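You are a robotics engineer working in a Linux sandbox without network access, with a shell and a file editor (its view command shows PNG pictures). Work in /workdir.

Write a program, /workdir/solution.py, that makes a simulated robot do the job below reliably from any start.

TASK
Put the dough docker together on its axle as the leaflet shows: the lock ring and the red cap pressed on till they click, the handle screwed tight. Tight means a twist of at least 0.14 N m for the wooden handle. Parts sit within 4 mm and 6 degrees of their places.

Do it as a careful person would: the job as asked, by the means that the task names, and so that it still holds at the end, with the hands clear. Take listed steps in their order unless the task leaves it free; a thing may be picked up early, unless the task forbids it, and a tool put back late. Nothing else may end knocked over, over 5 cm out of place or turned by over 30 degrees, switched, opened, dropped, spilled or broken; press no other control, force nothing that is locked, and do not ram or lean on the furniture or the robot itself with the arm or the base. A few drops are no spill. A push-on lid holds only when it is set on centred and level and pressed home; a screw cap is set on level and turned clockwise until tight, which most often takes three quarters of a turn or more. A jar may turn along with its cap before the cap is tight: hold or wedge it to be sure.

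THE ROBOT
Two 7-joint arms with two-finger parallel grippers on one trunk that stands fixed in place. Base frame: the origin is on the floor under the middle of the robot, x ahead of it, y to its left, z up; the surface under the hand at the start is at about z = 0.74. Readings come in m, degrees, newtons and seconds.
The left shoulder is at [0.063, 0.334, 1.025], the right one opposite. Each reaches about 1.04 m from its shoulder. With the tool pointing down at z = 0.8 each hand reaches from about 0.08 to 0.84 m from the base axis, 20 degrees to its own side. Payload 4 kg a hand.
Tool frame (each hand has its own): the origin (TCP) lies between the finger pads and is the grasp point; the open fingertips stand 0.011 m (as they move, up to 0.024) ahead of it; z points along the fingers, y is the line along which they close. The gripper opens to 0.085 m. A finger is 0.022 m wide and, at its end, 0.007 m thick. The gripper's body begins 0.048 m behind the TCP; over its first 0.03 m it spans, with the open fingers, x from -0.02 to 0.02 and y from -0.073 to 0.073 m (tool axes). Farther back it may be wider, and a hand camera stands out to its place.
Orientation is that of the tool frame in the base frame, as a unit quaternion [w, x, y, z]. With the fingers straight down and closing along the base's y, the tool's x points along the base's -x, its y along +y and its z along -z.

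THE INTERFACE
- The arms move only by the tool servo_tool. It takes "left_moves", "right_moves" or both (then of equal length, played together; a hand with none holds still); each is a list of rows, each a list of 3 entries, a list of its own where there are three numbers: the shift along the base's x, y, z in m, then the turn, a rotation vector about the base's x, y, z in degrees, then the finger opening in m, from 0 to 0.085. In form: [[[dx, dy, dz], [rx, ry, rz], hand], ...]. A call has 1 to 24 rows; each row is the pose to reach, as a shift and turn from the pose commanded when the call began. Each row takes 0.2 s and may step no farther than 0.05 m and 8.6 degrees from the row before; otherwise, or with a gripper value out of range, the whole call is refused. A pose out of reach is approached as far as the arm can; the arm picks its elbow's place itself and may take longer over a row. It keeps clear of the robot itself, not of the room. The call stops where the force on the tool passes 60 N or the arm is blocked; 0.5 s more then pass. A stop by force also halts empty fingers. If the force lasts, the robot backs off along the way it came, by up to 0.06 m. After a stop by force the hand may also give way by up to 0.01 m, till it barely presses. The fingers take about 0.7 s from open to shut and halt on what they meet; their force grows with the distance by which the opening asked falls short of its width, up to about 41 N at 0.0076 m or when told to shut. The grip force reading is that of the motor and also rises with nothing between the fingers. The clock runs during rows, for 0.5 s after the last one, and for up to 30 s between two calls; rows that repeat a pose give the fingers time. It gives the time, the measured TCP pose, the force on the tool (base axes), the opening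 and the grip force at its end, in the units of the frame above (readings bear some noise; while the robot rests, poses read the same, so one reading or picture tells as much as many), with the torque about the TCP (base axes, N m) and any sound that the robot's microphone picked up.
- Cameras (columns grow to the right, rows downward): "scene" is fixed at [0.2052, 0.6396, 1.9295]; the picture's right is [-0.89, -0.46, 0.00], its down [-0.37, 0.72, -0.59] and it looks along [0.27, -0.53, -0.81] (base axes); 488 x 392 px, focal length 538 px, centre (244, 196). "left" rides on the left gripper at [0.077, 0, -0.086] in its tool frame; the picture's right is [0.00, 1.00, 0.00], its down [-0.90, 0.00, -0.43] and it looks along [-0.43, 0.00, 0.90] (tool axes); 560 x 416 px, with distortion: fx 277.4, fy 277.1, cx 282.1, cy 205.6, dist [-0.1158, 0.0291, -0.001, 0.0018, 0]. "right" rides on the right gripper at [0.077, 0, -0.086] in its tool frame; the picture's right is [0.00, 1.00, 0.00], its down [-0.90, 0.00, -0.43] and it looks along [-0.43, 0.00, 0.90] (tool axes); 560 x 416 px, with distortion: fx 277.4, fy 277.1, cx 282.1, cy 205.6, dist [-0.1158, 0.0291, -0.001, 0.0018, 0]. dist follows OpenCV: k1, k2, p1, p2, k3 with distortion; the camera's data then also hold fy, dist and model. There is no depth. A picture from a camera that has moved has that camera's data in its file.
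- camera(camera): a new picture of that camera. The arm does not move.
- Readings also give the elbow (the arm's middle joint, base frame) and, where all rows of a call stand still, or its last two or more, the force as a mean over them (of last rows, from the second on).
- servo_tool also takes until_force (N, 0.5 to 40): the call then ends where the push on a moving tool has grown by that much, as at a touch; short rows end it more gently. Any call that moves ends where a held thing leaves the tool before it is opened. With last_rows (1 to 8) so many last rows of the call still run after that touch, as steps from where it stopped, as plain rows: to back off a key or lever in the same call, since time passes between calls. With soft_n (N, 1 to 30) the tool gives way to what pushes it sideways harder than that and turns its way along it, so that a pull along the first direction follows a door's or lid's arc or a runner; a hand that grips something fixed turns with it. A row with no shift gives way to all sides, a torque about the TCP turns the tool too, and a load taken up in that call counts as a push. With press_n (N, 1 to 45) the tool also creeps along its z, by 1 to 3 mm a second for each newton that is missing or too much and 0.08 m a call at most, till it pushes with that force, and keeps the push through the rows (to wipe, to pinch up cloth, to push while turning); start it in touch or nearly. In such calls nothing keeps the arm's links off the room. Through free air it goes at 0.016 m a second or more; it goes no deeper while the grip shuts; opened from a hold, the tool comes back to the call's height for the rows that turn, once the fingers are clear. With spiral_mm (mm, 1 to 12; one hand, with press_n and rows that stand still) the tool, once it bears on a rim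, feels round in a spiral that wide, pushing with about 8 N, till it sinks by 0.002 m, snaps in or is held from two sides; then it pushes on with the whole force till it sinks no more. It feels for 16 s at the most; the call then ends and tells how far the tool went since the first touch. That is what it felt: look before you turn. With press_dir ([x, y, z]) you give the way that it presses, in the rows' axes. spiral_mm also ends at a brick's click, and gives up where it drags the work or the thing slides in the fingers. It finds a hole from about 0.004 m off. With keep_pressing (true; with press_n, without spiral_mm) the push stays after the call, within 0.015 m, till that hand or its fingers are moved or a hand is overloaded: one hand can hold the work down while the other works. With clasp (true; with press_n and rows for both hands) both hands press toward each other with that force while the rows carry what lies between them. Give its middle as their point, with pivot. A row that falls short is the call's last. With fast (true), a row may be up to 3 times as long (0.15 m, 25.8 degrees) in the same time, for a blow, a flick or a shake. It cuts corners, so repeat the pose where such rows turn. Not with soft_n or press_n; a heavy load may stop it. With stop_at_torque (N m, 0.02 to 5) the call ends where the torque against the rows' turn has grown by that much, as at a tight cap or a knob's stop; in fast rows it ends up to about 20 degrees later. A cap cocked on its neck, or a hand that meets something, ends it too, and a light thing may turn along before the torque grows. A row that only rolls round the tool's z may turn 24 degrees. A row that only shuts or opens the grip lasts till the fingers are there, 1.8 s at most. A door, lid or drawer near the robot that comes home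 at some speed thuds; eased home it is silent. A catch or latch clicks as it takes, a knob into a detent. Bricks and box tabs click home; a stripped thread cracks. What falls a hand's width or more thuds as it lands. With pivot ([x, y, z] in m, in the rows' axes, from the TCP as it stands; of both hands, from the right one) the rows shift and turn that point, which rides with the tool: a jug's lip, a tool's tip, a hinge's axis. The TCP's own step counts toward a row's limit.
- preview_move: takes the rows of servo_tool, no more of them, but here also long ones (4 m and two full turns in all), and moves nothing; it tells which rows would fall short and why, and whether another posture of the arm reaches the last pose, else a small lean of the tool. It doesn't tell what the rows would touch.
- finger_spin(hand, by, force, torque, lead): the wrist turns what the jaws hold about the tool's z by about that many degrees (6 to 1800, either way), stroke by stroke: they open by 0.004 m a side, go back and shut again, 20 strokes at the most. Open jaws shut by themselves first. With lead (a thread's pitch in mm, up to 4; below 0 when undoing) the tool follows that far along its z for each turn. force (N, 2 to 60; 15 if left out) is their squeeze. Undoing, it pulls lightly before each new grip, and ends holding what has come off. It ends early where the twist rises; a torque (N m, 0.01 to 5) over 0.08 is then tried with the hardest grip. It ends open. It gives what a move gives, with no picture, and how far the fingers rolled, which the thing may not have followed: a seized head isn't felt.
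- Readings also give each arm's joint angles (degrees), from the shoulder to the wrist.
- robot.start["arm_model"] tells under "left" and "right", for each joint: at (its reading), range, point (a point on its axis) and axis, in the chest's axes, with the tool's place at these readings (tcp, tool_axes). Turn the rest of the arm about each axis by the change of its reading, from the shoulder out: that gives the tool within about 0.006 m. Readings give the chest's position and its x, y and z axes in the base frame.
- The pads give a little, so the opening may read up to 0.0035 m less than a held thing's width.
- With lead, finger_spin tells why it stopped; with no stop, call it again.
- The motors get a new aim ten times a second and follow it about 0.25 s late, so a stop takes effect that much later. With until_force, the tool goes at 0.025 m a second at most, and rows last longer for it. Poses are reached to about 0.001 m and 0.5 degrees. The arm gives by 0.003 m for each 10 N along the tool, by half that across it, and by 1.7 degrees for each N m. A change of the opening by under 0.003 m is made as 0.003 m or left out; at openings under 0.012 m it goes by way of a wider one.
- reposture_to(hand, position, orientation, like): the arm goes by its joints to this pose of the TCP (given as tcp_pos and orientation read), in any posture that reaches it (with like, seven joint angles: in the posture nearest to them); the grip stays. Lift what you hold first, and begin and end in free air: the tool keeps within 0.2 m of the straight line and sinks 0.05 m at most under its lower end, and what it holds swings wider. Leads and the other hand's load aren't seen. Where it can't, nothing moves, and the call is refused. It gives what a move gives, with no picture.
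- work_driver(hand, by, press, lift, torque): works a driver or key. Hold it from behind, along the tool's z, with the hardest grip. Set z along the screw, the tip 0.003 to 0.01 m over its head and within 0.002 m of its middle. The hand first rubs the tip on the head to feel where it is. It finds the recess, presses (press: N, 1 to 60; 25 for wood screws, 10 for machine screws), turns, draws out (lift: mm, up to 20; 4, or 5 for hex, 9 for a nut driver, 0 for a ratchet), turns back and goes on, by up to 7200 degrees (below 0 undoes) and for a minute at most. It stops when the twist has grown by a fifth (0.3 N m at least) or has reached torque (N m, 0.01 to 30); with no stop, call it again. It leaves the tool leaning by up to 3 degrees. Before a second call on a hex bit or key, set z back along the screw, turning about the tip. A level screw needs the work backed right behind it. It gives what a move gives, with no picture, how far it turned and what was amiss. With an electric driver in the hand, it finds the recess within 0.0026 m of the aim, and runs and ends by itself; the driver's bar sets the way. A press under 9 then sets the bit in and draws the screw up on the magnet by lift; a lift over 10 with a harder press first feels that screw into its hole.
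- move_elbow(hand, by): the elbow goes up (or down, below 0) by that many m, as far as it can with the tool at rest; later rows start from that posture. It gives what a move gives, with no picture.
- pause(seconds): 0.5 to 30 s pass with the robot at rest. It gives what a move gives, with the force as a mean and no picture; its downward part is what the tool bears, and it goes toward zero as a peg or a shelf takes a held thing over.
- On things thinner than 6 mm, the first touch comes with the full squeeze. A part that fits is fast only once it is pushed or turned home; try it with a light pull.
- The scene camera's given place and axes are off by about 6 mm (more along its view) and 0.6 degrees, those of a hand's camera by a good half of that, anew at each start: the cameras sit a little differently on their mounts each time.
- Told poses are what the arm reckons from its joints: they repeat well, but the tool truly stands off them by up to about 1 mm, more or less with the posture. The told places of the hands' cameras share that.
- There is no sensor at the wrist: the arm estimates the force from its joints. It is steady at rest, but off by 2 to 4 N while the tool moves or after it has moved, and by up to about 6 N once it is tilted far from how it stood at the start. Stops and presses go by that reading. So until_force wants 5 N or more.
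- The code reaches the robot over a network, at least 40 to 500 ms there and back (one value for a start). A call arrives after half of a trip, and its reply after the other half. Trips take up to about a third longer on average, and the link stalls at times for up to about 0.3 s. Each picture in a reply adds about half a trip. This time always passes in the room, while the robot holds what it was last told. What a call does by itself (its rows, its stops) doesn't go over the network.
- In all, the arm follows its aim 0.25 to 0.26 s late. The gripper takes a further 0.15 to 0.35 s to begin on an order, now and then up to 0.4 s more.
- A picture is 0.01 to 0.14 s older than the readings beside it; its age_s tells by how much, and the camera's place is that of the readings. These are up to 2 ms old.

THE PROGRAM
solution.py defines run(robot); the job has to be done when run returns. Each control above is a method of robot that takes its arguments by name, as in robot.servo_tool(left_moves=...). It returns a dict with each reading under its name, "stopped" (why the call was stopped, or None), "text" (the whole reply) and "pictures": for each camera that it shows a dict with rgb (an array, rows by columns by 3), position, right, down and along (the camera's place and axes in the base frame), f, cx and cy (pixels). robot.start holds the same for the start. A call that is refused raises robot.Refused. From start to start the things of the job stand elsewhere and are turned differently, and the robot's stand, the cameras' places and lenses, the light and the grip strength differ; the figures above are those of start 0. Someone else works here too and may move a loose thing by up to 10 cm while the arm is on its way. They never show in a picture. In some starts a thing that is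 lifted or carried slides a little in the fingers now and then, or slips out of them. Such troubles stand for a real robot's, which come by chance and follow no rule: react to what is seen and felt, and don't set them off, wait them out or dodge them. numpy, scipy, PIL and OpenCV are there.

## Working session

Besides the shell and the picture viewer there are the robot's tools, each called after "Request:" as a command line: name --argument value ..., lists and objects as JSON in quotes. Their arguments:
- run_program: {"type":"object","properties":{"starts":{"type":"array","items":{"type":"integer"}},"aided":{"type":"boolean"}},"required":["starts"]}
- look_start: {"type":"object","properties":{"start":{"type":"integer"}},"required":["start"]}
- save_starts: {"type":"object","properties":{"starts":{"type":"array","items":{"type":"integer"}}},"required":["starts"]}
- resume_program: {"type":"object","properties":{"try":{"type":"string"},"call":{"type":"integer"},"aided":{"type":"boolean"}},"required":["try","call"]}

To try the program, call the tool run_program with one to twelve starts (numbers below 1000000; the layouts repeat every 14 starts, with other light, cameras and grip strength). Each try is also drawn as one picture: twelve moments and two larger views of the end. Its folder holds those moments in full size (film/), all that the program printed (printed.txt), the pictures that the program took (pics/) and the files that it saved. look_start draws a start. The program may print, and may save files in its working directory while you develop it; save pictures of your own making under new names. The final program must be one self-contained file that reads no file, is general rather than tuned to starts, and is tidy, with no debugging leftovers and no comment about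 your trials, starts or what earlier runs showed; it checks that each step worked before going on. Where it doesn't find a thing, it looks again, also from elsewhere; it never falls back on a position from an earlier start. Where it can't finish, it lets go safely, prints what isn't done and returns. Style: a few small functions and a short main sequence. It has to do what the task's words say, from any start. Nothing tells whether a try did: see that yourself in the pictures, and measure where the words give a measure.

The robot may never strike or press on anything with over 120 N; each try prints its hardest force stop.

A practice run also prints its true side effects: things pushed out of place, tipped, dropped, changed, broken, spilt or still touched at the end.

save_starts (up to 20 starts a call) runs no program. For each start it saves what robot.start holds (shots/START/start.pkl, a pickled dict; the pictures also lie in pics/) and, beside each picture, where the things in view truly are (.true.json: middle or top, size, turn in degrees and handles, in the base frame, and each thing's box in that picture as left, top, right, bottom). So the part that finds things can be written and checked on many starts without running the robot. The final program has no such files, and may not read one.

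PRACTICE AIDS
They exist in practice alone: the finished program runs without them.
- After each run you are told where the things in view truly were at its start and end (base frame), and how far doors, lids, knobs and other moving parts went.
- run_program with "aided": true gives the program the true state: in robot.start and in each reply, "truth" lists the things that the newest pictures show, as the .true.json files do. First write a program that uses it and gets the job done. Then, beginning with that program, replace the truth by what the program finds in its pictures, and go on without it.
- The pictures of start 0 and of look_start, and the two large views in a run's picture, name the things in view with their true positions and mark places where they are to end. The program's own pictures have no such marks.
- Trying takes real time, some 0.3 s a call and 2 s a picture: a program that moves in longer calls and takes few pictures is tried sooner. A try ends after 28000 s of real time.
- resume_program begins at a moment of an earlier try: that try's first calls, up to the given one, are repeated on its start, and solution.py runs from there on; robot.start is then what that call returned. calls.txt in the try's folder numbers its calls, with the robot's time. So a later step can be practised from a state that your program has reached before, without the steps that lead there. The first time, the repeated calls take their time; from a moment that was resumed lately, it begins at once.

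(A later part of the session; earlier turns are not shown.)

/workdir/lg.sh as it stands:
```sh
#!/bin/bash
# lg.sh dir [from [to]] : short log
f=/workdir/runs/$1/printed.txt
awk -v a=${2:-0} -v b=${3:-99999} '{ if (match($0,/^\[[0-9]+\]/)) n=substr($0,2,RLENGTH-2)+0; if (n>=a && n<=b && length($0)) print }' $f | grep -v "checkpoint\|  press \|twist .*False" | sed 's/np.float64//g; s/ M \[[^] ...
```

View /workdir/v/a.png

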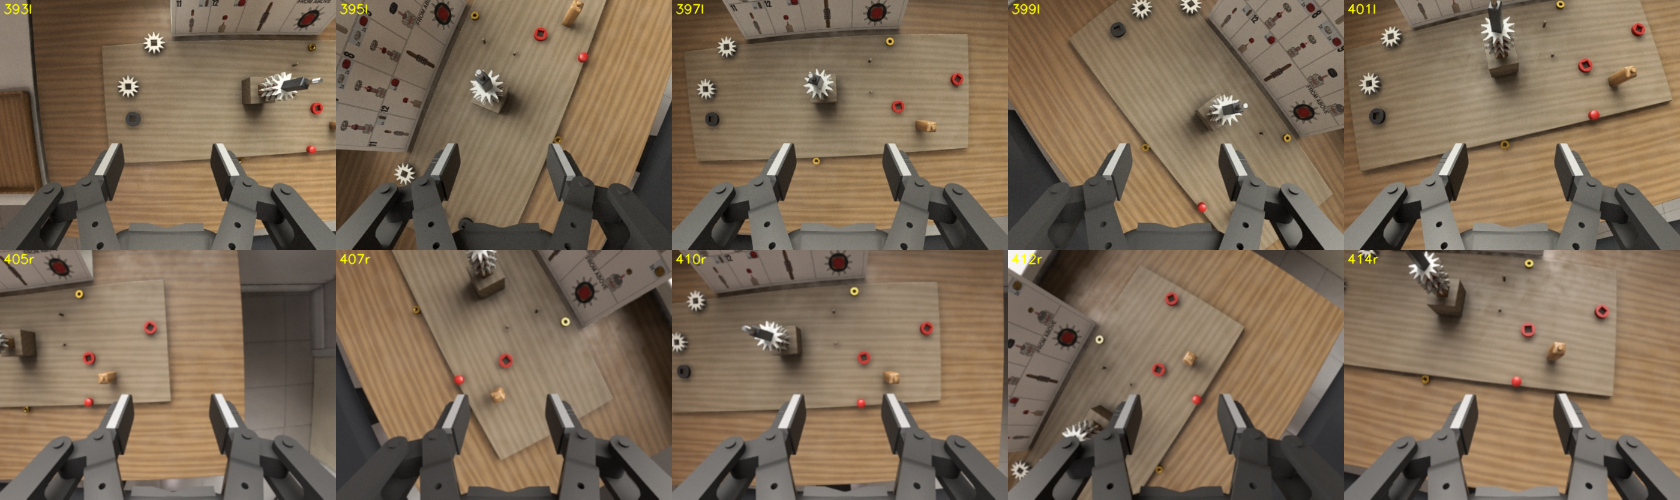

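Request:
run_program --starts '[34,36,37,39,40,35]' --aided true

```text
start 34: the program ran to its end; ended at 1056 s after 563 calls; force stops 0; side effects: none; picture: runs/022_start34/film.png
truly, at the start (base frame, m): brass collar middle [0.477, -0.243, 0.75], turned 80.0 degrees; brass collar middle [0.531, -0.258, 0.756], turned -161.0 degrees; square core middle [0.772, -0.067, 0.805], turned -177.0 degrees; spiked wheel middle [0.711, 0.056, 0.757], turned -122.0 degrees; spacer ring middle [0.617, -0.097, 0.757], turned -108.0 degrees; spiked wheel middle [0.647, 0.223, 0.757], turned -159.0 degrees; spacer ring middle [0.78, -0.364, 0.757], turned 156.0 degrees; spiked wheel middle [0.835, 0.249, 0.755], turned 63.0 degrees; spacer ring middle [0.722, -0.305, 0.757], turned 21.0 degrees; spiked wheel middle [0.617, 0.06, 0.757], turned -118.0 degrees; spacer ring middle [0.661, -0.314, 0.757], turned 172.0 degrees; spiked wheel middle [0.647, 0.329, 0.754], turned 153.0 degrees; lock ring middle [0.744, 0.303, 0.756], turned 166.0 degrees; wooden handle middle [0.691, -0.152, 0.764], turned -19.0 degrees; handle cap middle [0.591, -0.169, 0.76], turned -96.0 degrees; docker axle middle [0.673, -0.084, 0.856], turned -93.0 degrees
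truly, at the end (base frame, m): brass collar middle [0.672, -0.084, 0.944], turned 30.0 degrees; square core middle [0.672, -0.084, 0.888], turned 109.0 degrees; spiked wheel middle [0.672, -0.084, 0.845], turned -160.0 degrees; spiked wheel middle [0.672, -0.084, 0.884], turned -161.0 degrees; spiked wheel middle [0.672, -0.083, 0.904], turned 19.0 degrees; spiked wheel middle [0.672, -0.084, 0.865], turned -159.0 degrees; spiked wheel middle [0.672, -0.083, 0.924], turned 19.0 degrees; lock ring middle [0.672, -0.084, 0.936], turned 109.0 degrees; wooden handle middle [0.673, -0.084, 0.987], turned -70.0 degrees; handle cap middle [0.673, -0.084, 1.027], turned -95.0 degrees; wooden tray middle [0.585, 0.662, 0.755], turned -93.0 degrees
0.0241 False 0.2
[476] twist 0.11 0.0241 False 0.2
[480] twist 0.04 0.0241 False 0.2
[485] twist 0.04 0.0241 False 0.1
[488] twist 0.05 0.0241 False 0.2
[492] twist -0.01 0.0241 False 0.2
[496] twist 0.07 0.0241 False 0.2
[500] twist -0.07 0.0241 False 0.2
[504] twist 0.09 0.0241 False 0.2
[508] twist -0.05 0.0241 False 0.2
[512] twist -0.09 0.0241 False 0.2
[516] twist 0.34 0.0241 False 0.2
[521] twist 0.02 0.0241 False 0.2
[524] twist -0.04 0.0241 False 0.2
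[528] twist -0.06 0.0241 False 0.2
[533] twist 0.84 0.0241 True 0.1
[533] checkpoint s14
[537] confirm cap [-0.6 -1.1 -0. ] [-0.   0.  -0.5] [0.96]
[541] picked cap r t 1024.6 z 0.7817 err [0.1 0.2 0. ] att [20. 22.  0.] F [0.8, -0.9, -0.6] M [0.08, -0.19, 0.03] Mz -0.02 gap 0.0216 q [14, 42, -3, 109, 1, 8, 3]  
[545] held cap ref 1.3 slid -2.1 [ 0.4 -1.5  0. ] -0.0 0.9 | est-true [-0.6 -2.   0.7] tilt 0 z [1.04, 1.057]
[545] sight [ 0.6726 -0.0853] [ 0.4 -0.1] 5.0 0.93
[548]   offer (0, 0) depth 6.6 off [-0.2 -0.3] r t 1034.6 z 1.0487 err [-0.2 -0.3  0.6] att [21. 22.  0.] F [0.1, 1.2, 1.7] M [-0.13, -0.14, -0.03] Mz -0.04 gap 0.0216 q [19, 33, -5, 64, 3, 60, -2]  
[549]   low 1.0194 r t 1035.4 z 1.0487 err [-0.3 -0.2  1. ] att [21. 22.  0.] F [0.1, 1.2, 1.7] M [-0.13, -0.15, -0.03] Mz -0.04 gap 0.0216 q [19, 33, -5, 64, 3, 60, -2]  
[552] inspect cap 0.4 0.89 [-0.6  0.4] others [] | est-true [-1.  -0.9 -0.1] tilt 0 z [1.019, 1.036]
[552] checkpoint f15
[554]   touch 0.4 r t 1044.6 z 1.0607 err [-0.   0.   0.4] att [22.  8.  0.] F [0.2, 0.9, -0.1] M [-0.16, -0.01, 0.17] Mz -0.19 gap 0.0 q [20, 46, -4, 34, 3, 91, -1]  
[555]   press -0.3 r t 1045.4 z 1.0600 err [-0.1 -0.2  3.7] att [22.  8.  0.] F [-0.5, 1.4, 3.7] M [-0.27, -0.07, 0.19] Mz -0.23 gap 0.0 q [20, 46, -4, 35, 3, 91, -1]  
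[556]   press -0.6 r t 1046.1 z 1.0597 err [-0.3 -0.1  7.4] att [22.  9.  0.] F [-0.5, 1.2, 7.6] M [-0.25, -0.03, 0.2] Mz -0.23 gap 0.0 q [20, 46, -4, 36, 3, 90, -1]  
[557]   press -1.2 r t 1046.9 z 1.0591 err [-0.4  0.2 10.8] att [22.  9.  0.] F [-1.4, 0.8, 11.9] M [-0.3, 0.03, 0.2] Mz -0.24 gap 0.0 q [20, 46, -4, 36, 3, 90, -1]  
[558]   press -1.3 r t 1047.7 z 1.0590 err [-0.3  0.4 14.7] att [22.  9.  0.] F [-1.2, 0.8, 17.1] M [-0.32, 0.05, 0.2] Mz -0.24 gap 0.0 q [20, 45, -4, 37, 3, 89, -1]  
[559]   press -1.8 r t 1048.5 z 1.0585 err [-0.   0.4 18.2] att [22.  9.  0.] F [-0.8, 0.6, 20.4] M [-0.13, -0.02, 0.17] Mz -0.19 gap 0.0 q [20, 45, -4, 38, 3, 88, -1]  {'heard': 'snap'}
The docker is put together.
real 3000 s

start 36: the program ran to its end; ended at 1187 s after 581 calls; force stops 0; side effects: none; picture: runs/022_start36/film.png
truly, at the start (base frame, m): brass collar middle [0.448, 0.068, 0.75], turned 75.0 degrees; brass collar middle [0.533, -0.234, 0.756], turned 91.0 degrees; square core middle [0.574, 0.14, 0.805], turned 107.0 degrees; spiked wheel middle [0.661, -0.065, 0.757], turned -63.0 degrees; spacer ring middle [0.594, -0.093, 0.757], turned -179.0 degrees; spiked wheel middle [0.661, 0.446, 0.753], turned 148.0 degrees; spacer ring middle [0.765, -0.296, 0.757], turned -119.0 degrees; spiked wheel middle [0.785, 0.343, 0.754], turned 109.0 degrees; spacer ring middle [0.71, -0.143, 0.757], turned 3.0 degrees; spiked wheel middle [0.711, 0.064, 0.757], turned 125.0 degrees; spacer ring middle [0.78, -0.231, 0.755], turned -101.0 degrees; spiked wheel middle [0.606, 0.291, 0.757], turned -100.0 degrees; lock ring middle [0.732, 0.256, 0.756], turned -58.0 degrees; wooden handle middle [0.642, 0.188, 0.764], turned 171.0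 degrees; handle cap middle [0.49, -0.082, 0.76], turned -169.0 degrees; docker axle middle [0.636, 0.035, 0.856], turned -90.0 degrees
truly, at the end (base frame, m): brass collar middle [0.636, 0.035, 0.944], turned -137.0 degrees; spiked wheel middle [0.636, 0.035, 0.845], turned -33.0 degrees; spiked wheel middle [0.635, 0.035, 0.924], turned 58.0 degrees; spiked wheel middle [0.636, 0.035, 0.904], turned 58.0 degrees; spiked wheel middle [0.636, 0.035, 0.865], turned 148.0 degrees; spiked wheel middle [0.636, 0.035, 0.884], turned -122.0 degrees; lock ring middle [0.636, 0.035, 0.936], turned -122.0 degrees; wooden handle middle [0.636, 0.035, 0.987], turned 61.0 degrees; handle cap middle [0.636, 0.035, 1.027], turned -167.0 degrees; wooden tray middle [0.512, 0.775, 0.755], turned -90.0 degrees
0 z [0.954, 1.031]
[464] checkpoint f14
[466] inspect handle -1.7 0.7 [-0.  -0.2] others [(7, 0.58)] | est-true [-0.   0.4 -6.2] tilt 0 z [0.954, 1.031]
[470] twist 0.02 0.024 False 0.4
[474] twist 0.2 0.024 False 0.4
[479] twist 0.01 0.024 False 0.3
[482] twist -0.11 0.024 False 0.4
[487] twist 0.02 0.024 False 0.3
[490] twist 0.04 0.024 False 0.4
[495] twist 0.01 0.024 False 0.0
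[498] twist 0.01 0.024 False 0.4
[502] twist 0.03 0.024 False 0.4
[506] twist 0.04 0.024 False 0.4
[510] twist -0.1 0.024 False 0.4
[514] twist -0.12 0.024 False 0.4
[518] twist 0.11 0.024 False 0.4
[522] twist -0.06 0.024 False 0.4
[526] twist 0.06 0.024 False 0.4
[530] twist 0.06 0.024 False 0.4
[534] twist 0.09 0.024 False 0.4
[538] twist 0.0 0.024 False 0.4
[543] twist -0.02 0.024 False 0.4
[548] twist 0.24 0.024 False 0.0
[552] twist 0.55 0.024 True 0.1
[552] checkpoint s14
[556] confirm cap [-0.7 -0.7 -0. ] [-0.   0.  -1.6] [0.92]
[560] picked cap r t 1149.4 z 0.7815 err [-0.8 -0.5 -0.2] att [30. 22.  0.] F [0.3, -2.0, 1.7] M [0.16, 0.25, 0.23] Mz -0.12 gap 0.0221 q [29, 38, -1, 120, 12, 1, -11]  
[564] held cap ref 1.7 slid -0.3 [ 0.5  0.2 -0. ] 0.0 0.85 | est-true [-0.8  1.2  0.7] tilt 0 z [1.04, 1.057]
[564] sight [0.6352 0.0355] [-0.8  1. ] 4.5 0.71
[567]   offer (0, 0) depth 6.1 off [-0.6 -0.7] r t 1161.0 z 1.0490 err [-0.5 -0.7  0.5] att [32. 22.  0.] F [0.7, -0.5, 2.0] M [-0.04, 0.26, 0.17] Mz -0.12 gap 0.0221 q [27, 37, -11, 58, 8, 64, -4]  
[568]   low 1.0198 r t 1162.0 z 1.0489 err [-0.4 -0.5  1.3] att [32. 22.  0.] F [0.6, -0.8, 3.5] M [0.0, 0.33, 0.19] Mz -0.11 gap 0.0221 q [27, 37, -11, 58, 8, 64, -4]  
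[571] inspect cap -0.1 0.66 [ 0.  -0.1] others [(10, 0.32)] | est-true [-0.8  1.5 -0.6] tilt 0 z [1.019, 1.036]
[571] checkpoint f15
[574]   touch -0.0 l t 1176.9 z 1.0603 err [-0.4  0.2 -0. ] att [-27.   8.  -0.] F [-2.4, 0.0, 0.7] M [0.05, -0.27, 0.07] Mz -0.05 gap 0.0 q [26, 44, -4, 40, 3, 88, -1]  
[575]   press -0.5 l t 1177.8 z 1.0598 err [-0.5  0.2  3.5] att [-27.   8.  -0.] F [-2.1, 0.3, 4.8] M [0.01, -0.2, 0.07] Mz -0.05 gap 0.0 q [26, 43, -5, 41, 3, 88, -1]  
[576]   press -1.2 l t 1178.8 z 1.0591 err [-0.6 -0.1  6.8] att [-27.   8.   0.] F [-2.7, 1.7, 9.1] M [-0.01, -0.2, 0.02] Mz -0.01 gap 0.0 q [25, 43, -5, 41, 3, 87, -1]  
[577]   press -1.6 l t 1179.7 z 1.0587 err [-0.2 -0.3 10.4] att [-27.   9.   0.] F [-2.4, 1.4, 12.6] M [0.01, -0.21, 0.03] Mz -0.01 gap 0.0 q [25, 43, -5, 42, 3, 87, -1]  {'heard': 'snap'}
The docker is put together.
real 3443 s

start 37: the program ran to its end; ended at 1342 s after 767 calls; force stops 0; side effects: none; picture: runs/022_start37/film.png
truly, at the start (base frame, m): brass collar middle [0.508, 0.092, 0.756], turned 31.0 degrees; brass collar middle [0.475, -0.188, 0.756], turned 134.0 degrees; square core middle [0.748, -0.206, 0.805], turned -30.0 degrees; spiked wheel middle [0.755, -0.03, 0.757], turned -96.0 degrees; spacer ring middle [0.669, -0.21, 0.757], turned -102.0 degrees; spiked wheel middle [0.592, -0.058, 0.757], turned 26.0 degrees; spacer ring middle [0.742, -0.453, 0.757], turned 133.0 degrees; spiked wheel middle [0.668, 0.242, 0.757], turned -143.0 degrees; spacer ring middle [0.64, -0.266, 0.757], turned -152.0 degrees; spiked wheel middle [0.682, 0.048, 0.757], turned 87.0 degrees; spacer ring middle [0.62, -0.436, 0.757], turned -125.0 degrees; spiked wheel middle [0.679, 0.134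, 0.757], turned 85.0 degrees; lock ring middle [0.772, 0.297, 0.755], turned 84.0 degrees; wooden handle middle [0.679, -0.15, 0.764], turned 169.0 degrees; handle cap middle [0.503, -0.253, 0.76], turned -21.0 degrees; docker axle middle [0.655, -0.1, 0.856], turned -94.0 degrees
truly, at the end (base frame, m): brass collar middle [0.656, -0.1, 0.831], turned 119.0 degrees; square core middle [0.655, -0.1, 0.888], turned 19.0 degrees; spiked wheel middle [0.655, -0.1, 0.884], turned -161.0 degrees; spacer ring middle [0.655, -0.1, 0.855], turned -71.0 degrees; spiked wheel middle [0.655, -0.1, 0.845], turned 19.0 degrees; spiked wheel middle [0.656, -0.1, 0.924], turned -161.0 degrees; spiked wheel middle [0.655, -0.1, 0.865], turned 109.0 degrees; spiked wheel middle [0.655, -0.1, 0.904], turned 109.0 degrees; lock ring middle [0.655, -0.1, 0.936], turned 109.0 degrees; wooden handle middle [0.655, -0.1, 0.987], turned 110.0 degrees; handle cap middle [0.655, -0.1, 1.027], turned -130.0 degrees; wooden tray middle [0.576, 0.646, 0.755], turned -94.0 degrees
r [ 0.1 -0.2 -0.1] att [-127.  -52.   -0.] F [0.0, 0.2, 1.0] M [-0.14, 0.14, 0.22] Mz -0.11 gap 0.0217 q [47, 74, -35, 61, 74, 98, 34]  
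[729] drifted l t 1282.4 z 1.0799 err [-0.2  0.  -0.1] att [19.  4.  0.] F [-0.3, 1.3, -0.2] M [-0.17, 0.06, 0.01] Mz -0.02 gap 0.0415 q [-37, 20, -27, 78, 10, 80, -8]  
[736] found [('cap', [0.516, -0.016, 0.761], 0, np.float64(0.88))]
[738] drifted r t 1298.3 z 1.0797 err [-0.3  0.4 -0.3] att [-19.   4.  -0.] F [-0.7, 0.3, -1.2] M [-0.18, -0.11, -0.01] Mz 0.00 gap 0.0381 q [-53, 27, -56, 77, 23, 83, -20]  
[741] confirm cap [-0.3 -0.1 -0. ] [-0.   0.  -0.8] [0.96]
[745] picked cap r t 1311.7 z 0.7814 err [-0.   0.  -0.3] att [33. 22. -0.] F [0.2, 0.7, 0.4] M [-0.05, -0.13, 0.01] Mz -0.05 gap 0.0217 q [32, 42, -4, 108, 21, 9, -21]  
[749] held cap ref 0.5 slid 0.6 [ 0.2 -0.5 -0. ] 0.0 0.84 | est-true [1.4 0.  0.3] tilt 0 z [1.04, 1.057]
[749] sight [ 0.6566 -0.0999] [ 0. -0.] 0.3 0.92
[752]   offer (0, 0) depth 6.4 off [0.2 0.2] r t 1321.7 z 1.0487 err [0.2 0.2 0.7] att [21. 22. -0.] F [-1.2, 1.5, 1.9] M [-0.22, -0.33, -0.02] Mz -0.10 gap 0.0217 q [13, 31, -14, 69, 10, 59, -6]  
[753]   low 1.0196 r t 1322.5 z 1.0487 err [0.  0.2 1.3] att [21. 22. -0.] F [-1.1, 1.4, 2.7] M [-0.21, -0.35, -0.01] Mz -0.11 gap 0.0217 q [13, 31, -14, 69, 10, 59, -6]  
[756] inspect cap 0.4 0.88 [-0.1  0.2] others [] | est-true [ 1.5  0.4 -0.1] tilt 0 z [1.019, 1.036]
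[756] checkpoint f15
[758]   touch 0.6 r t 1331.4 z 1.0609 err [-0.2 -0.   0.6] att [21.  8.  0.] F [-0.6, -0.4, 1.5] M [0.14, -0.22, 0.01] Mz -0.00 gap 0.0 q [17, 42, -10, 43, 7, 87, -3]  
[759]   press 0.4 r t 1332.1 z 1.0607 err [-0.2  0.1  4.4] att [21.  8.  0.] F [-0.6, -0.5, 5.1] M [0.17, -0.19, 0.01] Mz 0.00 gap 0.0 q [17, 42, -10, 43, 7, 87, -3]  
[760]   press 0.3 r t 1332.9 z 1.0606 err [0.3 0.5 8.3] att [21.  9.  0.] F [-2.0, -0.6, 10.1] M [0.11, -0.34, -0.02] Mz 0.02 gap 0.0 q [17, 42, -10, 43, 7, 86, -3]  
[761]   press -0.3 r t 1333.6 z 1.0600 err [-0.1  0.2 11.7] att [21.  9.  0.] F [-2.3, 0.2, 15.3] M [-0.08, -0.2, -0.07] Mz 0.05 gap 0.0 q [17, 42, -10, 44, 7, 86, -3]  
[762]   press -0.4 r t 1334.4 z 1.0599 err [-0.2  0.3 15.6] att [21.  9.  0.] F [-2.4, -1.1, 20.0] M [0.11, -0.16, -0.05] Mz 0.06 gap 0.0 q [17, 42, -10, 44, 7, 85, -3]  
[763]   press -0.9 r t 1335.1 z 1.0594 err [ 0.1  0.6 19.1] att [21.  9. -0.] F [-2.3, -0.5, 24.0] M [-0.01, -0.15, -0.08] Mz 0.07 gap 0.0 q [17, 42, -10, 45, 8, 85, -3]  {'heard': 'snap'}
The docker is put together.
real 3710 s

start 39: the program ran to its end; ended at 1008 s after 502 calls; force stops 0; side effects: none; picture: runs/022_start39/film.png
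truly, at the start (base frame, m): brass collar middle [0.577, -0.005, 0.756], turned 100.0 degrees; brass collar middle [0.617, -0.359, 0.756], turned 53.0 degrees; square core middle [0.629, -0.12, 0.805], turned 153.0 degrees; spiked wheel middle [0.75, 0.044, 0.757], turned -82.0 degrees; spacer ring middle [0.732, -0.183, 0.757], turned 173.0 degrees; spiked wheel middle [0.671, 0.202, 0.757], turned -114.0 degrees; spacer ring middle [0.776, -0.34, 0.757], turned 63.0 degrees; spiked wheel middle [0.787, 0.268, 0.756], turned -32.0 degrees; spacer ring middle [0.645, -0.203, 0.757], turned -122.0 degrees; spiked wheel middle [0.6, 0.077, 0.757], turned -172.0 degrees; spacer ring middle [0.692, -0.354, 0.757], turned -90.0 degrees; spiked wheel middle [0.596, 0.311, 0.757], turned -29.0 degrees; lock ring middle [0.737, 0.374, 0.755], turned 109.0 degrees; wooden handle middle [0.681, 0.027, 0.764], turned -179.0 degrees; handle cap middle [0.588, -0.058, 0.76], turned 54.0 degrees; docker axle middle [0.676, -0.037, 0.856], turned -84.0 degrees
truly, at the end (base frame, m): spiked wheel middle [0.675, -0.037, 0.845], turned -33.0 degrees; spiked wheel middle [0.675, -0.037, 0.884], turned -123.0 degrees; spiked wheel middle [0.676, -0.037, 0.924], turned -123.0 degrees; spiked wheel middle [0.676, -0.037, 0.865], turned 148.0 degrees; spiked wheel middle [0.675, -0.037, 0.904], turned -33.0 degrees; lock ring middle [0.676, -0.037, 0.936], turned 146.0 degrees; wooden handle middle [0.675, -0.037, 0.987], turned 57.0 degrees; handle cap middle [0.675, -0.037, 1.027], turned 54.0 degrees; wooden tray middle [0.476, 0.686, 0.755], turned -84.0 degrees
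0.2
[430] twist 0.02 0.024 False 0.3
[433] twist 0.14 0.024 False 0.2
[437] twist 0.03 0.024 False 0.2
[441] twist 0.24 0.024 False 0.2
[445] twist 0.14 0.024 False 0.2
[449] twist 0.18 0.024 False 0.2
[453] twist -0.09 0.024 False 0.2
[457] twist 0.33 0.024 False 0.2
[461] twist 0.23 0.024 False 0.2
[466] twist 0.66 0.024 True 0.3
[466] checkpoint s14
[470] confirm cap [ 0.   0.2 -0. ] [ 0.   0.  -1.5] [0.85]
[474] picked cap l t 961.2 z 0.7821 err [ 0.2 -0.4  0.4] att [-32.  22.   0.] F [-1.8, -0.1, 1.1] M [0.11, -0.31, 0.09] Mz 0.01 gap 0.022 q [35, 50, -4, 86, 13, 22, -16]  
[478] held cap ref -0.5 slid 0.4 [ 0.2 -0.2  0. ] -0.0 0.93 | est-true [-0.5 -0.   0.2] tilt 0 z [1.041, 1.058]
[478] sight [ 0.6762 -0.0372] [ 0.1 -0.1] 5.9 0.9
[481]   offer (0, 0) depth 1.4 off [ 0.5 -0.6] l t 972.1 z 1.0547 err [ 0.3 -0.5  5. ] att [-31.  23.  -0.] F [-1.2, -1.0, 4.3] M [0.26, -0.2, 0.18] Mz -0.04 gap 0.022 q [27, 43, -9, 46, 7, 69, -3]  
[484] held cap ref -0.5 slid 0.7 [ 0.   0.3 -0. ] -0.0 0.93 | est-true [-0.3 -0.3  0.6] tilt 0 z [1.041, 1.058]
[484] sight [ 0.6762 -0.0372] [-0.  0.] 0.8 0.88
[487]   offer (-1, 0) depth 6.8 off [-0.4 -0. ] l t 979.8 z 1.0493 err [ 0.4 -0.5  0.4] att [-31.  22.  -0.] F [-1.4, -0.8, 1.4] M [0.25, -0.24, 0.1] Mz 0.03 gap 0.022 q [27, 43, -8, 47, 7, 68, -3]  
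[488]   low 1.0192 l t 980.7 z 1.0493 err [ 0.4 -0.5  0.6] att [-31.  22.  -0.] F [-1.4, -0.8, 1.2] M [0.24, -0.23, 0.1] Mz 0.03 gap 0.022 q [27, 43, -8, 47, 7, 68, -3]  
[491] inspect cap 1.9 0.84 [-0.3 -0.3] others [] | est-true [-0.1 -0.5  1.4] tilt 0 z [1.019, 1.036]
[491] checkpoint f15
[494]   touch 0.8 r t 996.5 z 1.0610 err [0.1 0.2 0.8] att [25. 11. -0.] F [-1.4, -0.9, 4.0] M [-0.17, -0.06, 0.13] Mz -0.16 gap 0.0 q [24, 48, -7, 31, 6, 90, -2]  
[495]   press 0.6 r t 997.4 z 1.0608 err [-0.1  0.2  4.6] att [25. 11. -0.] F [-1.5, -1.1, 8.1] M [-0.22, -0.07, 0.1] Mz -0.14 gap 0.0 q [24, 48, -7, 32, 6, 89, -2]  
[496]   press -0.0 r t 998.3 z 1.0602 err [-0.4  0.2  8. ] att [25. 11. -0.] F [-2.0, -1.1, 11.6] M [-0.33, -0.12, 0.11] Mz -0.18 gap 0.0 q [24, 47, -7, 33, 6, 88, -2]  
[497]   press -0.1 r t 999.2 z 1.0601 err [-0.5  0.2 11.9] att [25. 12. -0.] F [-1.9, -0.9, 15.7] M [-0.36, -0.08, 0.1] Mz -0.17 gap 0.0 q [23, 47, -7, 34, 6, 88, -2]  
[498]   press -0.5 r t 1000.0 z 1.0597 err [-0.4  0.4 15.5] att [25. 12. -0.] F [-1.9, -1.1, 19.5] M [-0.16, -0.2, 0.02] Mz -0.07 gap 0.0 q [23, 47, -7, 34, 6, 87, -2]  {'heard': 'snap'}
The docker is put together.
real 3018 s

start 40: the program ran to its end; ended at 934 s after 493 calls; force stops 0; side effects: none; picture: runs/022_start40/film.png
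truly, at the start (base frame, m): brass collar middle [0.519, -0.419, 0.756], turned -173.0 degrees; brass collar middle [0.517, -0.185, 0.756], turned -142.0 degrees; square core middle [0.741, -0.246, 0.805], turned 145.0 degrees; spiked wheel middle [0.789, -0.043, 0.757], turned -18.0 degrees; spacer ring middle [0.74, -0.125, 0.757], turned -86.0 degrees; spiked wheel middle [0.775, 0.06, 0.757], turned -99.0 degrees; spacer ring middle [0.6, -0.517, 0.757], turned -81.0 degrees; spiked wheel middle [0.837, 0.134, 0.757], turned -156.0 degrees; spacer ring middle [0.75, -0.362, 0.757], turned 168.0 degrees; spiked wheel middle [0.662, -0.078, 0.757], turned -91.0 degrees; spacer ring middle [0.582, -0.449, 0.757], turned 79.0 degrees; spiked wheel middle [0.677, 0.113, 0.757], turned 177.0 degrees; lock ring middle [0.663, 0.184, 0.756], turned 72.0 degrees; wooden handle middle [0.695, -0.3, 0.764], turned 52.0 degrees; handle cap middle [0.579, -0.146, 0.76], turned -92.0 degrees
truly, at the end (base frame, m): brass collar middle [0.677, -0.153, 0.944], turned -142.0 degrees; square core middle [0.677, -0.153, 0.888], turned 107.0 degrees; spiked wheel middle [0.677, -0.152, 0.865], turned -73.0 degrees; spiked wheel middle [0.677, -0.153, 0.884], turned -73.0 degrees; spiked wheel middle [0.677, -0.153, 0.924], turned -163.0 degrees; spiked wheel middle [0.677, -0.153, 0.845], turned -73.0 degrees; spiked wheel middle [0.677, -0.153, 0.904], turned 107.0 degrees; wooden handle middle [0.677, -0.153, 0.987], turned -75.0 degrees; handle cap middle [0.677, -0.153, 1.027], turned -108.0 degrees
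st 0.08 0.0239 False 0.1
[406] twist 0.03 0.0239 False 0.2
[410] twist 0.1 0.0239 False 0.1
[414] twist 0.15 0.0239 False 0.2
[418] twist 0.11 0.0239 False 0.1
[422] twist -0.08 0.0239 False 0.2
[426] twist -0.11 0.0239 False 0.1
[431] twist 0.01 0.0239 False 0.1
[434] twist 0.09 0.0239 False 0.2
[438] twist -0.22 0.0239 False 0.2
[442] twist 0.1 0.0239 False 0.2
[446] twist -0.09 0.0239 False 0.2
[450] twist 0.11 0.0239 False 0.2
[455] twist 0.3 0.0239 False 0.1
[459] twist 0.63 0.0245 False 0.1
[463] twist 0.82 0.0248 True 0.1
[463] checkpoint s14
[467] confirm cap [-0.3 -0.5 -0. ] [-0.  0. -4.] [0.94]
[471] picked cap r t 902.1 z 0.7816 err [-0.3 -0.1 -0.1] att [32. 22.  0.] F [-0.8, 0.4, 2.7] M [-0.31, -0.25, 0.03] Mz -0.18 gap 0.022 q [10, 42, -9, 108, -1, 9, 17]  
[475] held cap ref 1.2 slid -0.2 [-0.1 -1.  -0. ] 0.0 0.9 | est-true [ 0.1 -1.   0.5] tilt 0 z [1.04, 1.057]
[475] sight [ 0.6774 -0.1539] [ 0.3 -0.1] 9.9 0.8
[478]   offer (0, 0) depth 6.6 off [-0.8  0.2] r t 912.2 z 1.0489 err [-0.9  0.1  0.1] att [16. 22.  0.] F [1.3, 2.2, 2.7] M [-0.48, 0.14, 0.09] Mz -0.24 gap 0.022 q [13, 30, -5, 69, 3, 58, -2]  
[479]   low 1.0193 r t 913.0 z 1.0488 err [-0.8  0.1  0.4] att [16. 22.  0.] F [1.3, 2.0, 4.5] M [-0.49, 0.13, 0.09] Mz -0.25 gap 0.022 q [13, 30, -5, 69, 3, 58, -2]  
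[482] inspect cap 0.4 0.73 [-0.3  0.7] others [(10, 0.32)] | est-true [ 0.1 -0.2 -0.1] tilt 0 z [1.019, 1.036]
[482] checkpoint f15
[484]   touch 0.3 r t 922.7 z 1.0606 err [-0.7  0.6  0.3] att [15.  8. -0.] F [-0.7, 1.5, 4.7] M [-0.3, -0.06, 0.08] Mz -0.12 gap 0.0 q [14, 43, -4, 41, 3, 88, -2]  
[485]   press 0.2 r t 923.5 z 1.0605 err [-0.7  0.6  4.2] att [15.  8.  0.] F [-0.6, 1.5, 8.1] M [-0.29, -0.01, 0.12] Mz -0.16 gap 0.0 q [14, 42, -4, 42, 3, 88, -2]  
[486]   press -0.0 r t 924.3 z 1.0603 err [-0.7  0.7  8. ] att [15.  8.  0.] F [-0.9, 1.3, 13.0] M [-0.31, -0.01, 0.12] Mz -0.16 gap 0.0 q [14, 42, -4, 42, 3, 87, -2]  
[487]   press -0.5 r t 925.0 z 1.0598 err [-0.7  0.6 11.5] att [15.  9.  0.] F [-1.6, 1.8, 17.7] M [-0.45, 0.01, 0.07] Mz -0.13 gap 0.0 q [14, 42, -4, 43, 3, 86, -2]  
[488]   press -0.5 r t 925.8 z 1.0598 err [-0.2  0.9 15.5] att [15.  9.  0.] F [-2.0, 1.5, 21.6] M [-0.46, -0.06, 0.05] Mz -0.12 gap 0.0 q [14, 42, -4, 43, 3, 86, -2]  
[489]   press -1.0 r t 926.6 z 1.0593 err [-0.5  0.4 19. ] att [15.  9.  0.] F [-1.0, 1.7, 26.2] M [-0.4, -0.04, 0.07] Mz -0.13 gap 0.0 q [14, 42, -4, 44, 3, 85, -2]  {'heard': 'snap'}
The docker is put together.
real 2803 s

start 35: the program ran to its end; ended at 1032 s after 556 calls; force stops 0; side effects: none; picture: runs/022_start35/film.png
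truly, at the start (base frame, m): brass collar middle [0.566, -0.125, 0.756], turned -177.0 degrees; brass collar middle [0.57, -0.031, 0.756], turned -133.0 degrees; square core middle [0.768, -0.274, 0.805], turned 167.0 degrees; spiked wheel middle [0.748, 0.028, 0.757], turned -58.0 degrees; spacer ring middle [0.657, -0.137, 0.757], turned -8.0 degrees; spiked wheel middle [0.738, 0.156, 0.757], turned -90.0 degrees; spacer ring middle [0.715, -0.413, 0.757], turned 34.0 degrees; spiked wheel middle [0.772, 0.263, 0.757], turned -56.0 degrees; spacer ring middle [0.682, -0.282, 0.757], turned 125.0 degrees; spiked wheel middle [0.65, 0.068, 0.757], turned -150.0 degrees; spacer ring middle [0.819, -0.361, 0.754], turned 108.0 degrees; spiked wheel middle [0.626, 0.174, 0.757], turned 25.0 degrees; lock ring middle [0.625, 0.276, 0.756], turned -132.0 degrees; wooden handle middle [0.652, -0.222, 0.764], turned -19.0 degrees; handle cap middle [0.537, -0.076, 0.76], turned -12.0 degrees; docker axle middle [0.673, -0.069, 0.856], turned -90.0 degrees
truly, at the end (base frame, m): brass collar middle [0.672, -0.069, 0.944], turned 179.0 degrees; square core middle [0.672, -0.069, 0.888], turned -160.0 degrees; spiked wheel middle [0.672, -0.069, 0.904], turned 110.0 degrees; spiked wheel middle [0.672, -0.069, 0.865], turned -160.0 degrees; spacer ring middle [0.672, -0.069, 0.894], turned 19.0 degrees; spiked wheel middle [0.672, -0.069, 0.924], turned -70.0 degrees; spiked wheel middle [0.672, -0.069, 0.845], turned -161.0 degrees; spacer ring middle [0.672, -0.069, 0.914], turned 110.0 degrees; spiked wheel middle [0.672, -0.069, 0.884], turned 19.0 degrees; lock ring middle [0.672, -0.069, 0.936], turned -160.0 degrees; wooden handle middle [0.672, -0.069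, 0.987], turned -69.0 degrees; handle cap middle [0.672, -0.069, 1.027], turned -19.0 degrees
241 q [35, 41, 9, 56, 12, 70, -54]  
[452] inspect handle 2.9 0.83 [-0.4  0.5] others [] | est-true [ 0.9 -0.5 -1.6] tilt 0 z [0.954, 1.031]
[452] checkpoint f14
[454] inspect handle 2.6 0.83 [-0.3  0.7] others [] | est-true [ 1.  -0.4 -1.9] tilt 0 z [0.954, 1.031]
[459] twist 0.11 0.0241 False 0.2
[463] twist 0.03 0.0241 False 0.2
[467] twist -0.14 0.0241 False 0.2
[471] twist -0.06 0.0241 False 0.2
[475] twist -0.1 0.0241 False 0.2
[479] twist 0.02 0.0241 False 0.2
[483] twist -0.1 0.0241 False 0.2
[487] twist -0.04 0.0241 False 0.2
[491] twist 0.0 0.0241 False 0.2
[495] twist -0.06 0.0241 False 0.2
[499] twist 0.08 0.0241 False 0.2
[503] twist -0.05 0.0241 False 0.2
[507] twist -0.17 0.0241 False 0.2
[511] twist 0.05 0.0241 False 0.2
[516] twist -0.01 0.0241 False 0.1
[519] twist 0.04 0.0241 False 0.2
[524] twist 0.26 0.0241 False 0.1
[528] twist 0.59 0.0241 True 0.1
[528] checkpoint s14
[532] confirm cap [-0.  -0.9 -0. ] [-0.  0.  1.] [0.91]
[536] picked cap r t 1001.9 z 0.7817 err [-0.3  0.1  0. ] att [30. 22. -0.] F [-1.4, -1.8, 1.9] M [0.08, 0.03, 0.37] Mz -0.31 gap 0.0216 q [25, 40, -3, 111, 9, 6, -6]  
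[540] held cap ref 0.5 slid 0.1 [-0. -1. -0.] -0.0 0.89 | est-true [-0.2 -1.4  0.2] tilt 0 z [1.04, 1.058]
[540] sight [ 0.6731 -0.0701] [-0.2 -0.1] 7.0 0.9
[543]   offer (0, 0) depth 6.5 off [0.3 0.2] r t 1011.5 z 1.0492 err [ 0.2  0.2 -0.3] att [22. 22. -0.] F [-2.9, -0.6, 0.0] M [-0.13, -0.29, 0.14] Mz -0.22 gap 0.0216 q [20, 34, -7, 63, 5, 61, -4]  
[544]   low 1.0196 r t 1012.2 z 1.0493 err [0.2 0.2 0.3] att [22. 22. -0.] F [-2.8, -0.5, 0.1] M [-0.12, -0.27, 0.12] Mz -0.19 gap 0.0216 q [20, 34, -7, 63, 5, 61, -4]  
[547] inspect cap 1.3 0.91 [-0.1  0.2] others [] | est-true [-0.1 -0.9  0.8] tilt 0 z [1.019, 1.036]
[547] checkpoint f15
[549]   touch 0.6 r t 1022.2 z 1.0609 err [0.1 0.2 0.6] att [22.  8. -0.] F [0.0, -1.1, 2.6] M [0.28, 0.14, 0.18] Mz -0.13 gap 0.0 q [22, 48, -6, 31, 5, 93, -2]  
[550]   press 0.3 r t 1023.0 z 1.0606 err [-0.2  0.2  4.3] att [22.  8. -0.] F [-0.1, -1.1, 7.7] M [0.26, 0.2, 0.21] Mz -0.16 gap 0.0 q [21, 48, -6, 32, 5, 92, -2]  
[551]   press -0.5 r t 1023.7 z 1.0598 err [-0.3  0.3  7.5] att [22.  9. -0.] F [-0.4, -0.5, 11.7] M [0.08, 0.28, 0.19] Mz -0.16 gap 0.0 q [21, 47, -6, 33, 5, 91, -2]  
[552]   press -0.9 r t 1024.5 z 1.0594 err [-0.4  0.3 11.1] att [22.  9. -0.] F [0.0, -0.9, 14.7] M [0.14, 0.19, 0.19] Mz -0.16 gap 0.0 q [21, 47, -6, 33, 5, 91, -2]  {'heard': 'snap'}
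The docker is put together.
real 3052 s
```

```bash
cd /workdir && rm -rf src_v3 && cp -r src src_v3 && cat > ev.sh <<'EOF'
#!/bin/bash
# ev.sh run : notable events of each start
for d in /workdir/runs/$1_start*; do n=$(basename $d); echo == $n; W=150 /workdir/lg.sh $n | grep "Setback\|gone\|touched\|TEXT\|offer (-\?[12]\|offer (-\?0.5\|slid [2-9]\|slid -\?[0-9][0-9]\|pushed\|travel\|Not done\|thud\|Trace\|Error" | sed 's/ err .*gap/ gap/; s/ q \[[^]]*\]\?//' | cut -c1-${W:-120} | head -${N:-25}; grep -c "'snap'" $d/printed.txt; grep -o "'heard': '[^']*'" $d/printed.txt | sort | uniq -c | grep -v snap; done
EOF
chmod +x ev.sh; ./ev.sh 022
```

```text
== 022_start34
Setback: the fingers missed the wheel.
[385] pushed r z 0.7806 gap 0.0 
2
== 022_start35
Setback: the fingers missed the collar.
Setback: the wheel fell beside the axle.
[189] offer (-1, 0) depth -1.7 off [0.4 0.8] l z 0.9657 gap 0.054
[195] offer (1, 0) depth 9.7 off [0.4 -1. ] l z 0.9543 gap 0.054
[300] travel r z 0.8467 gap 0.0199 stopped in row 4 (right hand): the
Setback: stopped in row 4 (right hand): the held thing left the tool
2
      1 'heard': 'thud'
== 022_start36
[139] travel r z 0.9699 gap 0.0198 stopped in row 10 (right hand): t
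Setback: stopped in row 10 (right hand): the held thing left the tool
2
      1 'heard': 'thud'
== 022_start37
Setback: the fingers missed the wheel.
[280] travel l z 0.8798 gap 0.0267 stopped in row 19 (left hand): the 
Setback: stopped in row 19 (left hand): the held thing left the tool
[477] travel r z 0.9388 gap 0.0105 stopped in row 8 (right hand): th
Setback: stopped in row 8 (right hand): the held thing left the tool
[498] travel r z 1.0906 gap 0.0105 stopped in row 17 (right hand): the
Setback: stopped in row 17 (right hand): the held thing left the tool
[551] offer (-1, 0) depth 0.1 off [-0.6 0.3] r z 1.0557 gap 0.0236
[557] offer (1, 0) depth -0.0 off [1.3 0.4] r z 1.0558 gap 0.0236
[563] offer (-0.5, 0.9) depth 0.1 off [-0.8 0.8] r z 1.0557 gap 0.0236
[569] offer (-0.5, -0.9) depth 0.2 off [0.1 -0.5] r z 1.0556 gap 0.0236
[575] offer (0.5, 0.9) depth -0.0 off [0.2 2. ] r z 1.0558 gap 0.0236
[581] offer (0.5, -0.9) depth 0.1 off [0.6 -0.4] r z 1.0557 gap 0.0236
[587] offer (-2, 0) depth 0.3 off [-1.8 -0.6] r z 1.0555 gap 0.0236
[593] offer (2, 0) depth 0.3 off [2. 0.7] r z 1.0555 gap 0.0232 
Setback: the cap would not go on.
[630] offer (-1, 0) depth -0.4 off [-0.3 -0.1] r z 1.0561 gap 0.0239
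[636] offer (1, 0) depth -0.2 off [1.4 1. ] r z 1.0559 gap 0.0239
[642] offer (-0.5, 0.9) depth -0.2 off [0.1 1.5] r z 1.0559 gap 0.0236
[648] offer (-0.5, -0.9) depth -0.2 off [0.6 -1.1] r z 1.0559 gap 0.0236
[654] offer (0.5, 0.9) depth -0.2 off [1. 1.3] r z 1.0559 gap 0.0236
[660] offer (0.5, -0.9) depth -0.6 off [1.1 -0.2] r z 1.0563 gap 0.0232
[666] offer (-2, 0) depth -0.6 off [-1.6 -0.7] r z 1.0563 gap 0.0229
[672] offer (2, 0) depth -0.1 off [2.6 0.9] r z 1.0558 gap 0.0229 
Setback: the cap would not go on.
2
      3 'heard': 'thud'
== 022_start39
[313] travel l z 0.9645 gap 0.0272 stopped in row 10 (left hand): th
Setback: stopped in row 10 (left hand): the held thing left the tool
[487] offer (-1, 0) depth 6.8 off [-0.4 -0. ] l z 1.0493 gap 0.022
2
      1 'heard': 'thud'
== 022_start40
Setback: the fingers missed the spacer.
[271] offer (-1, 0) depth 11.1 off [-0.4 1.2] l z 0.9514 gap 0.0542
2
```

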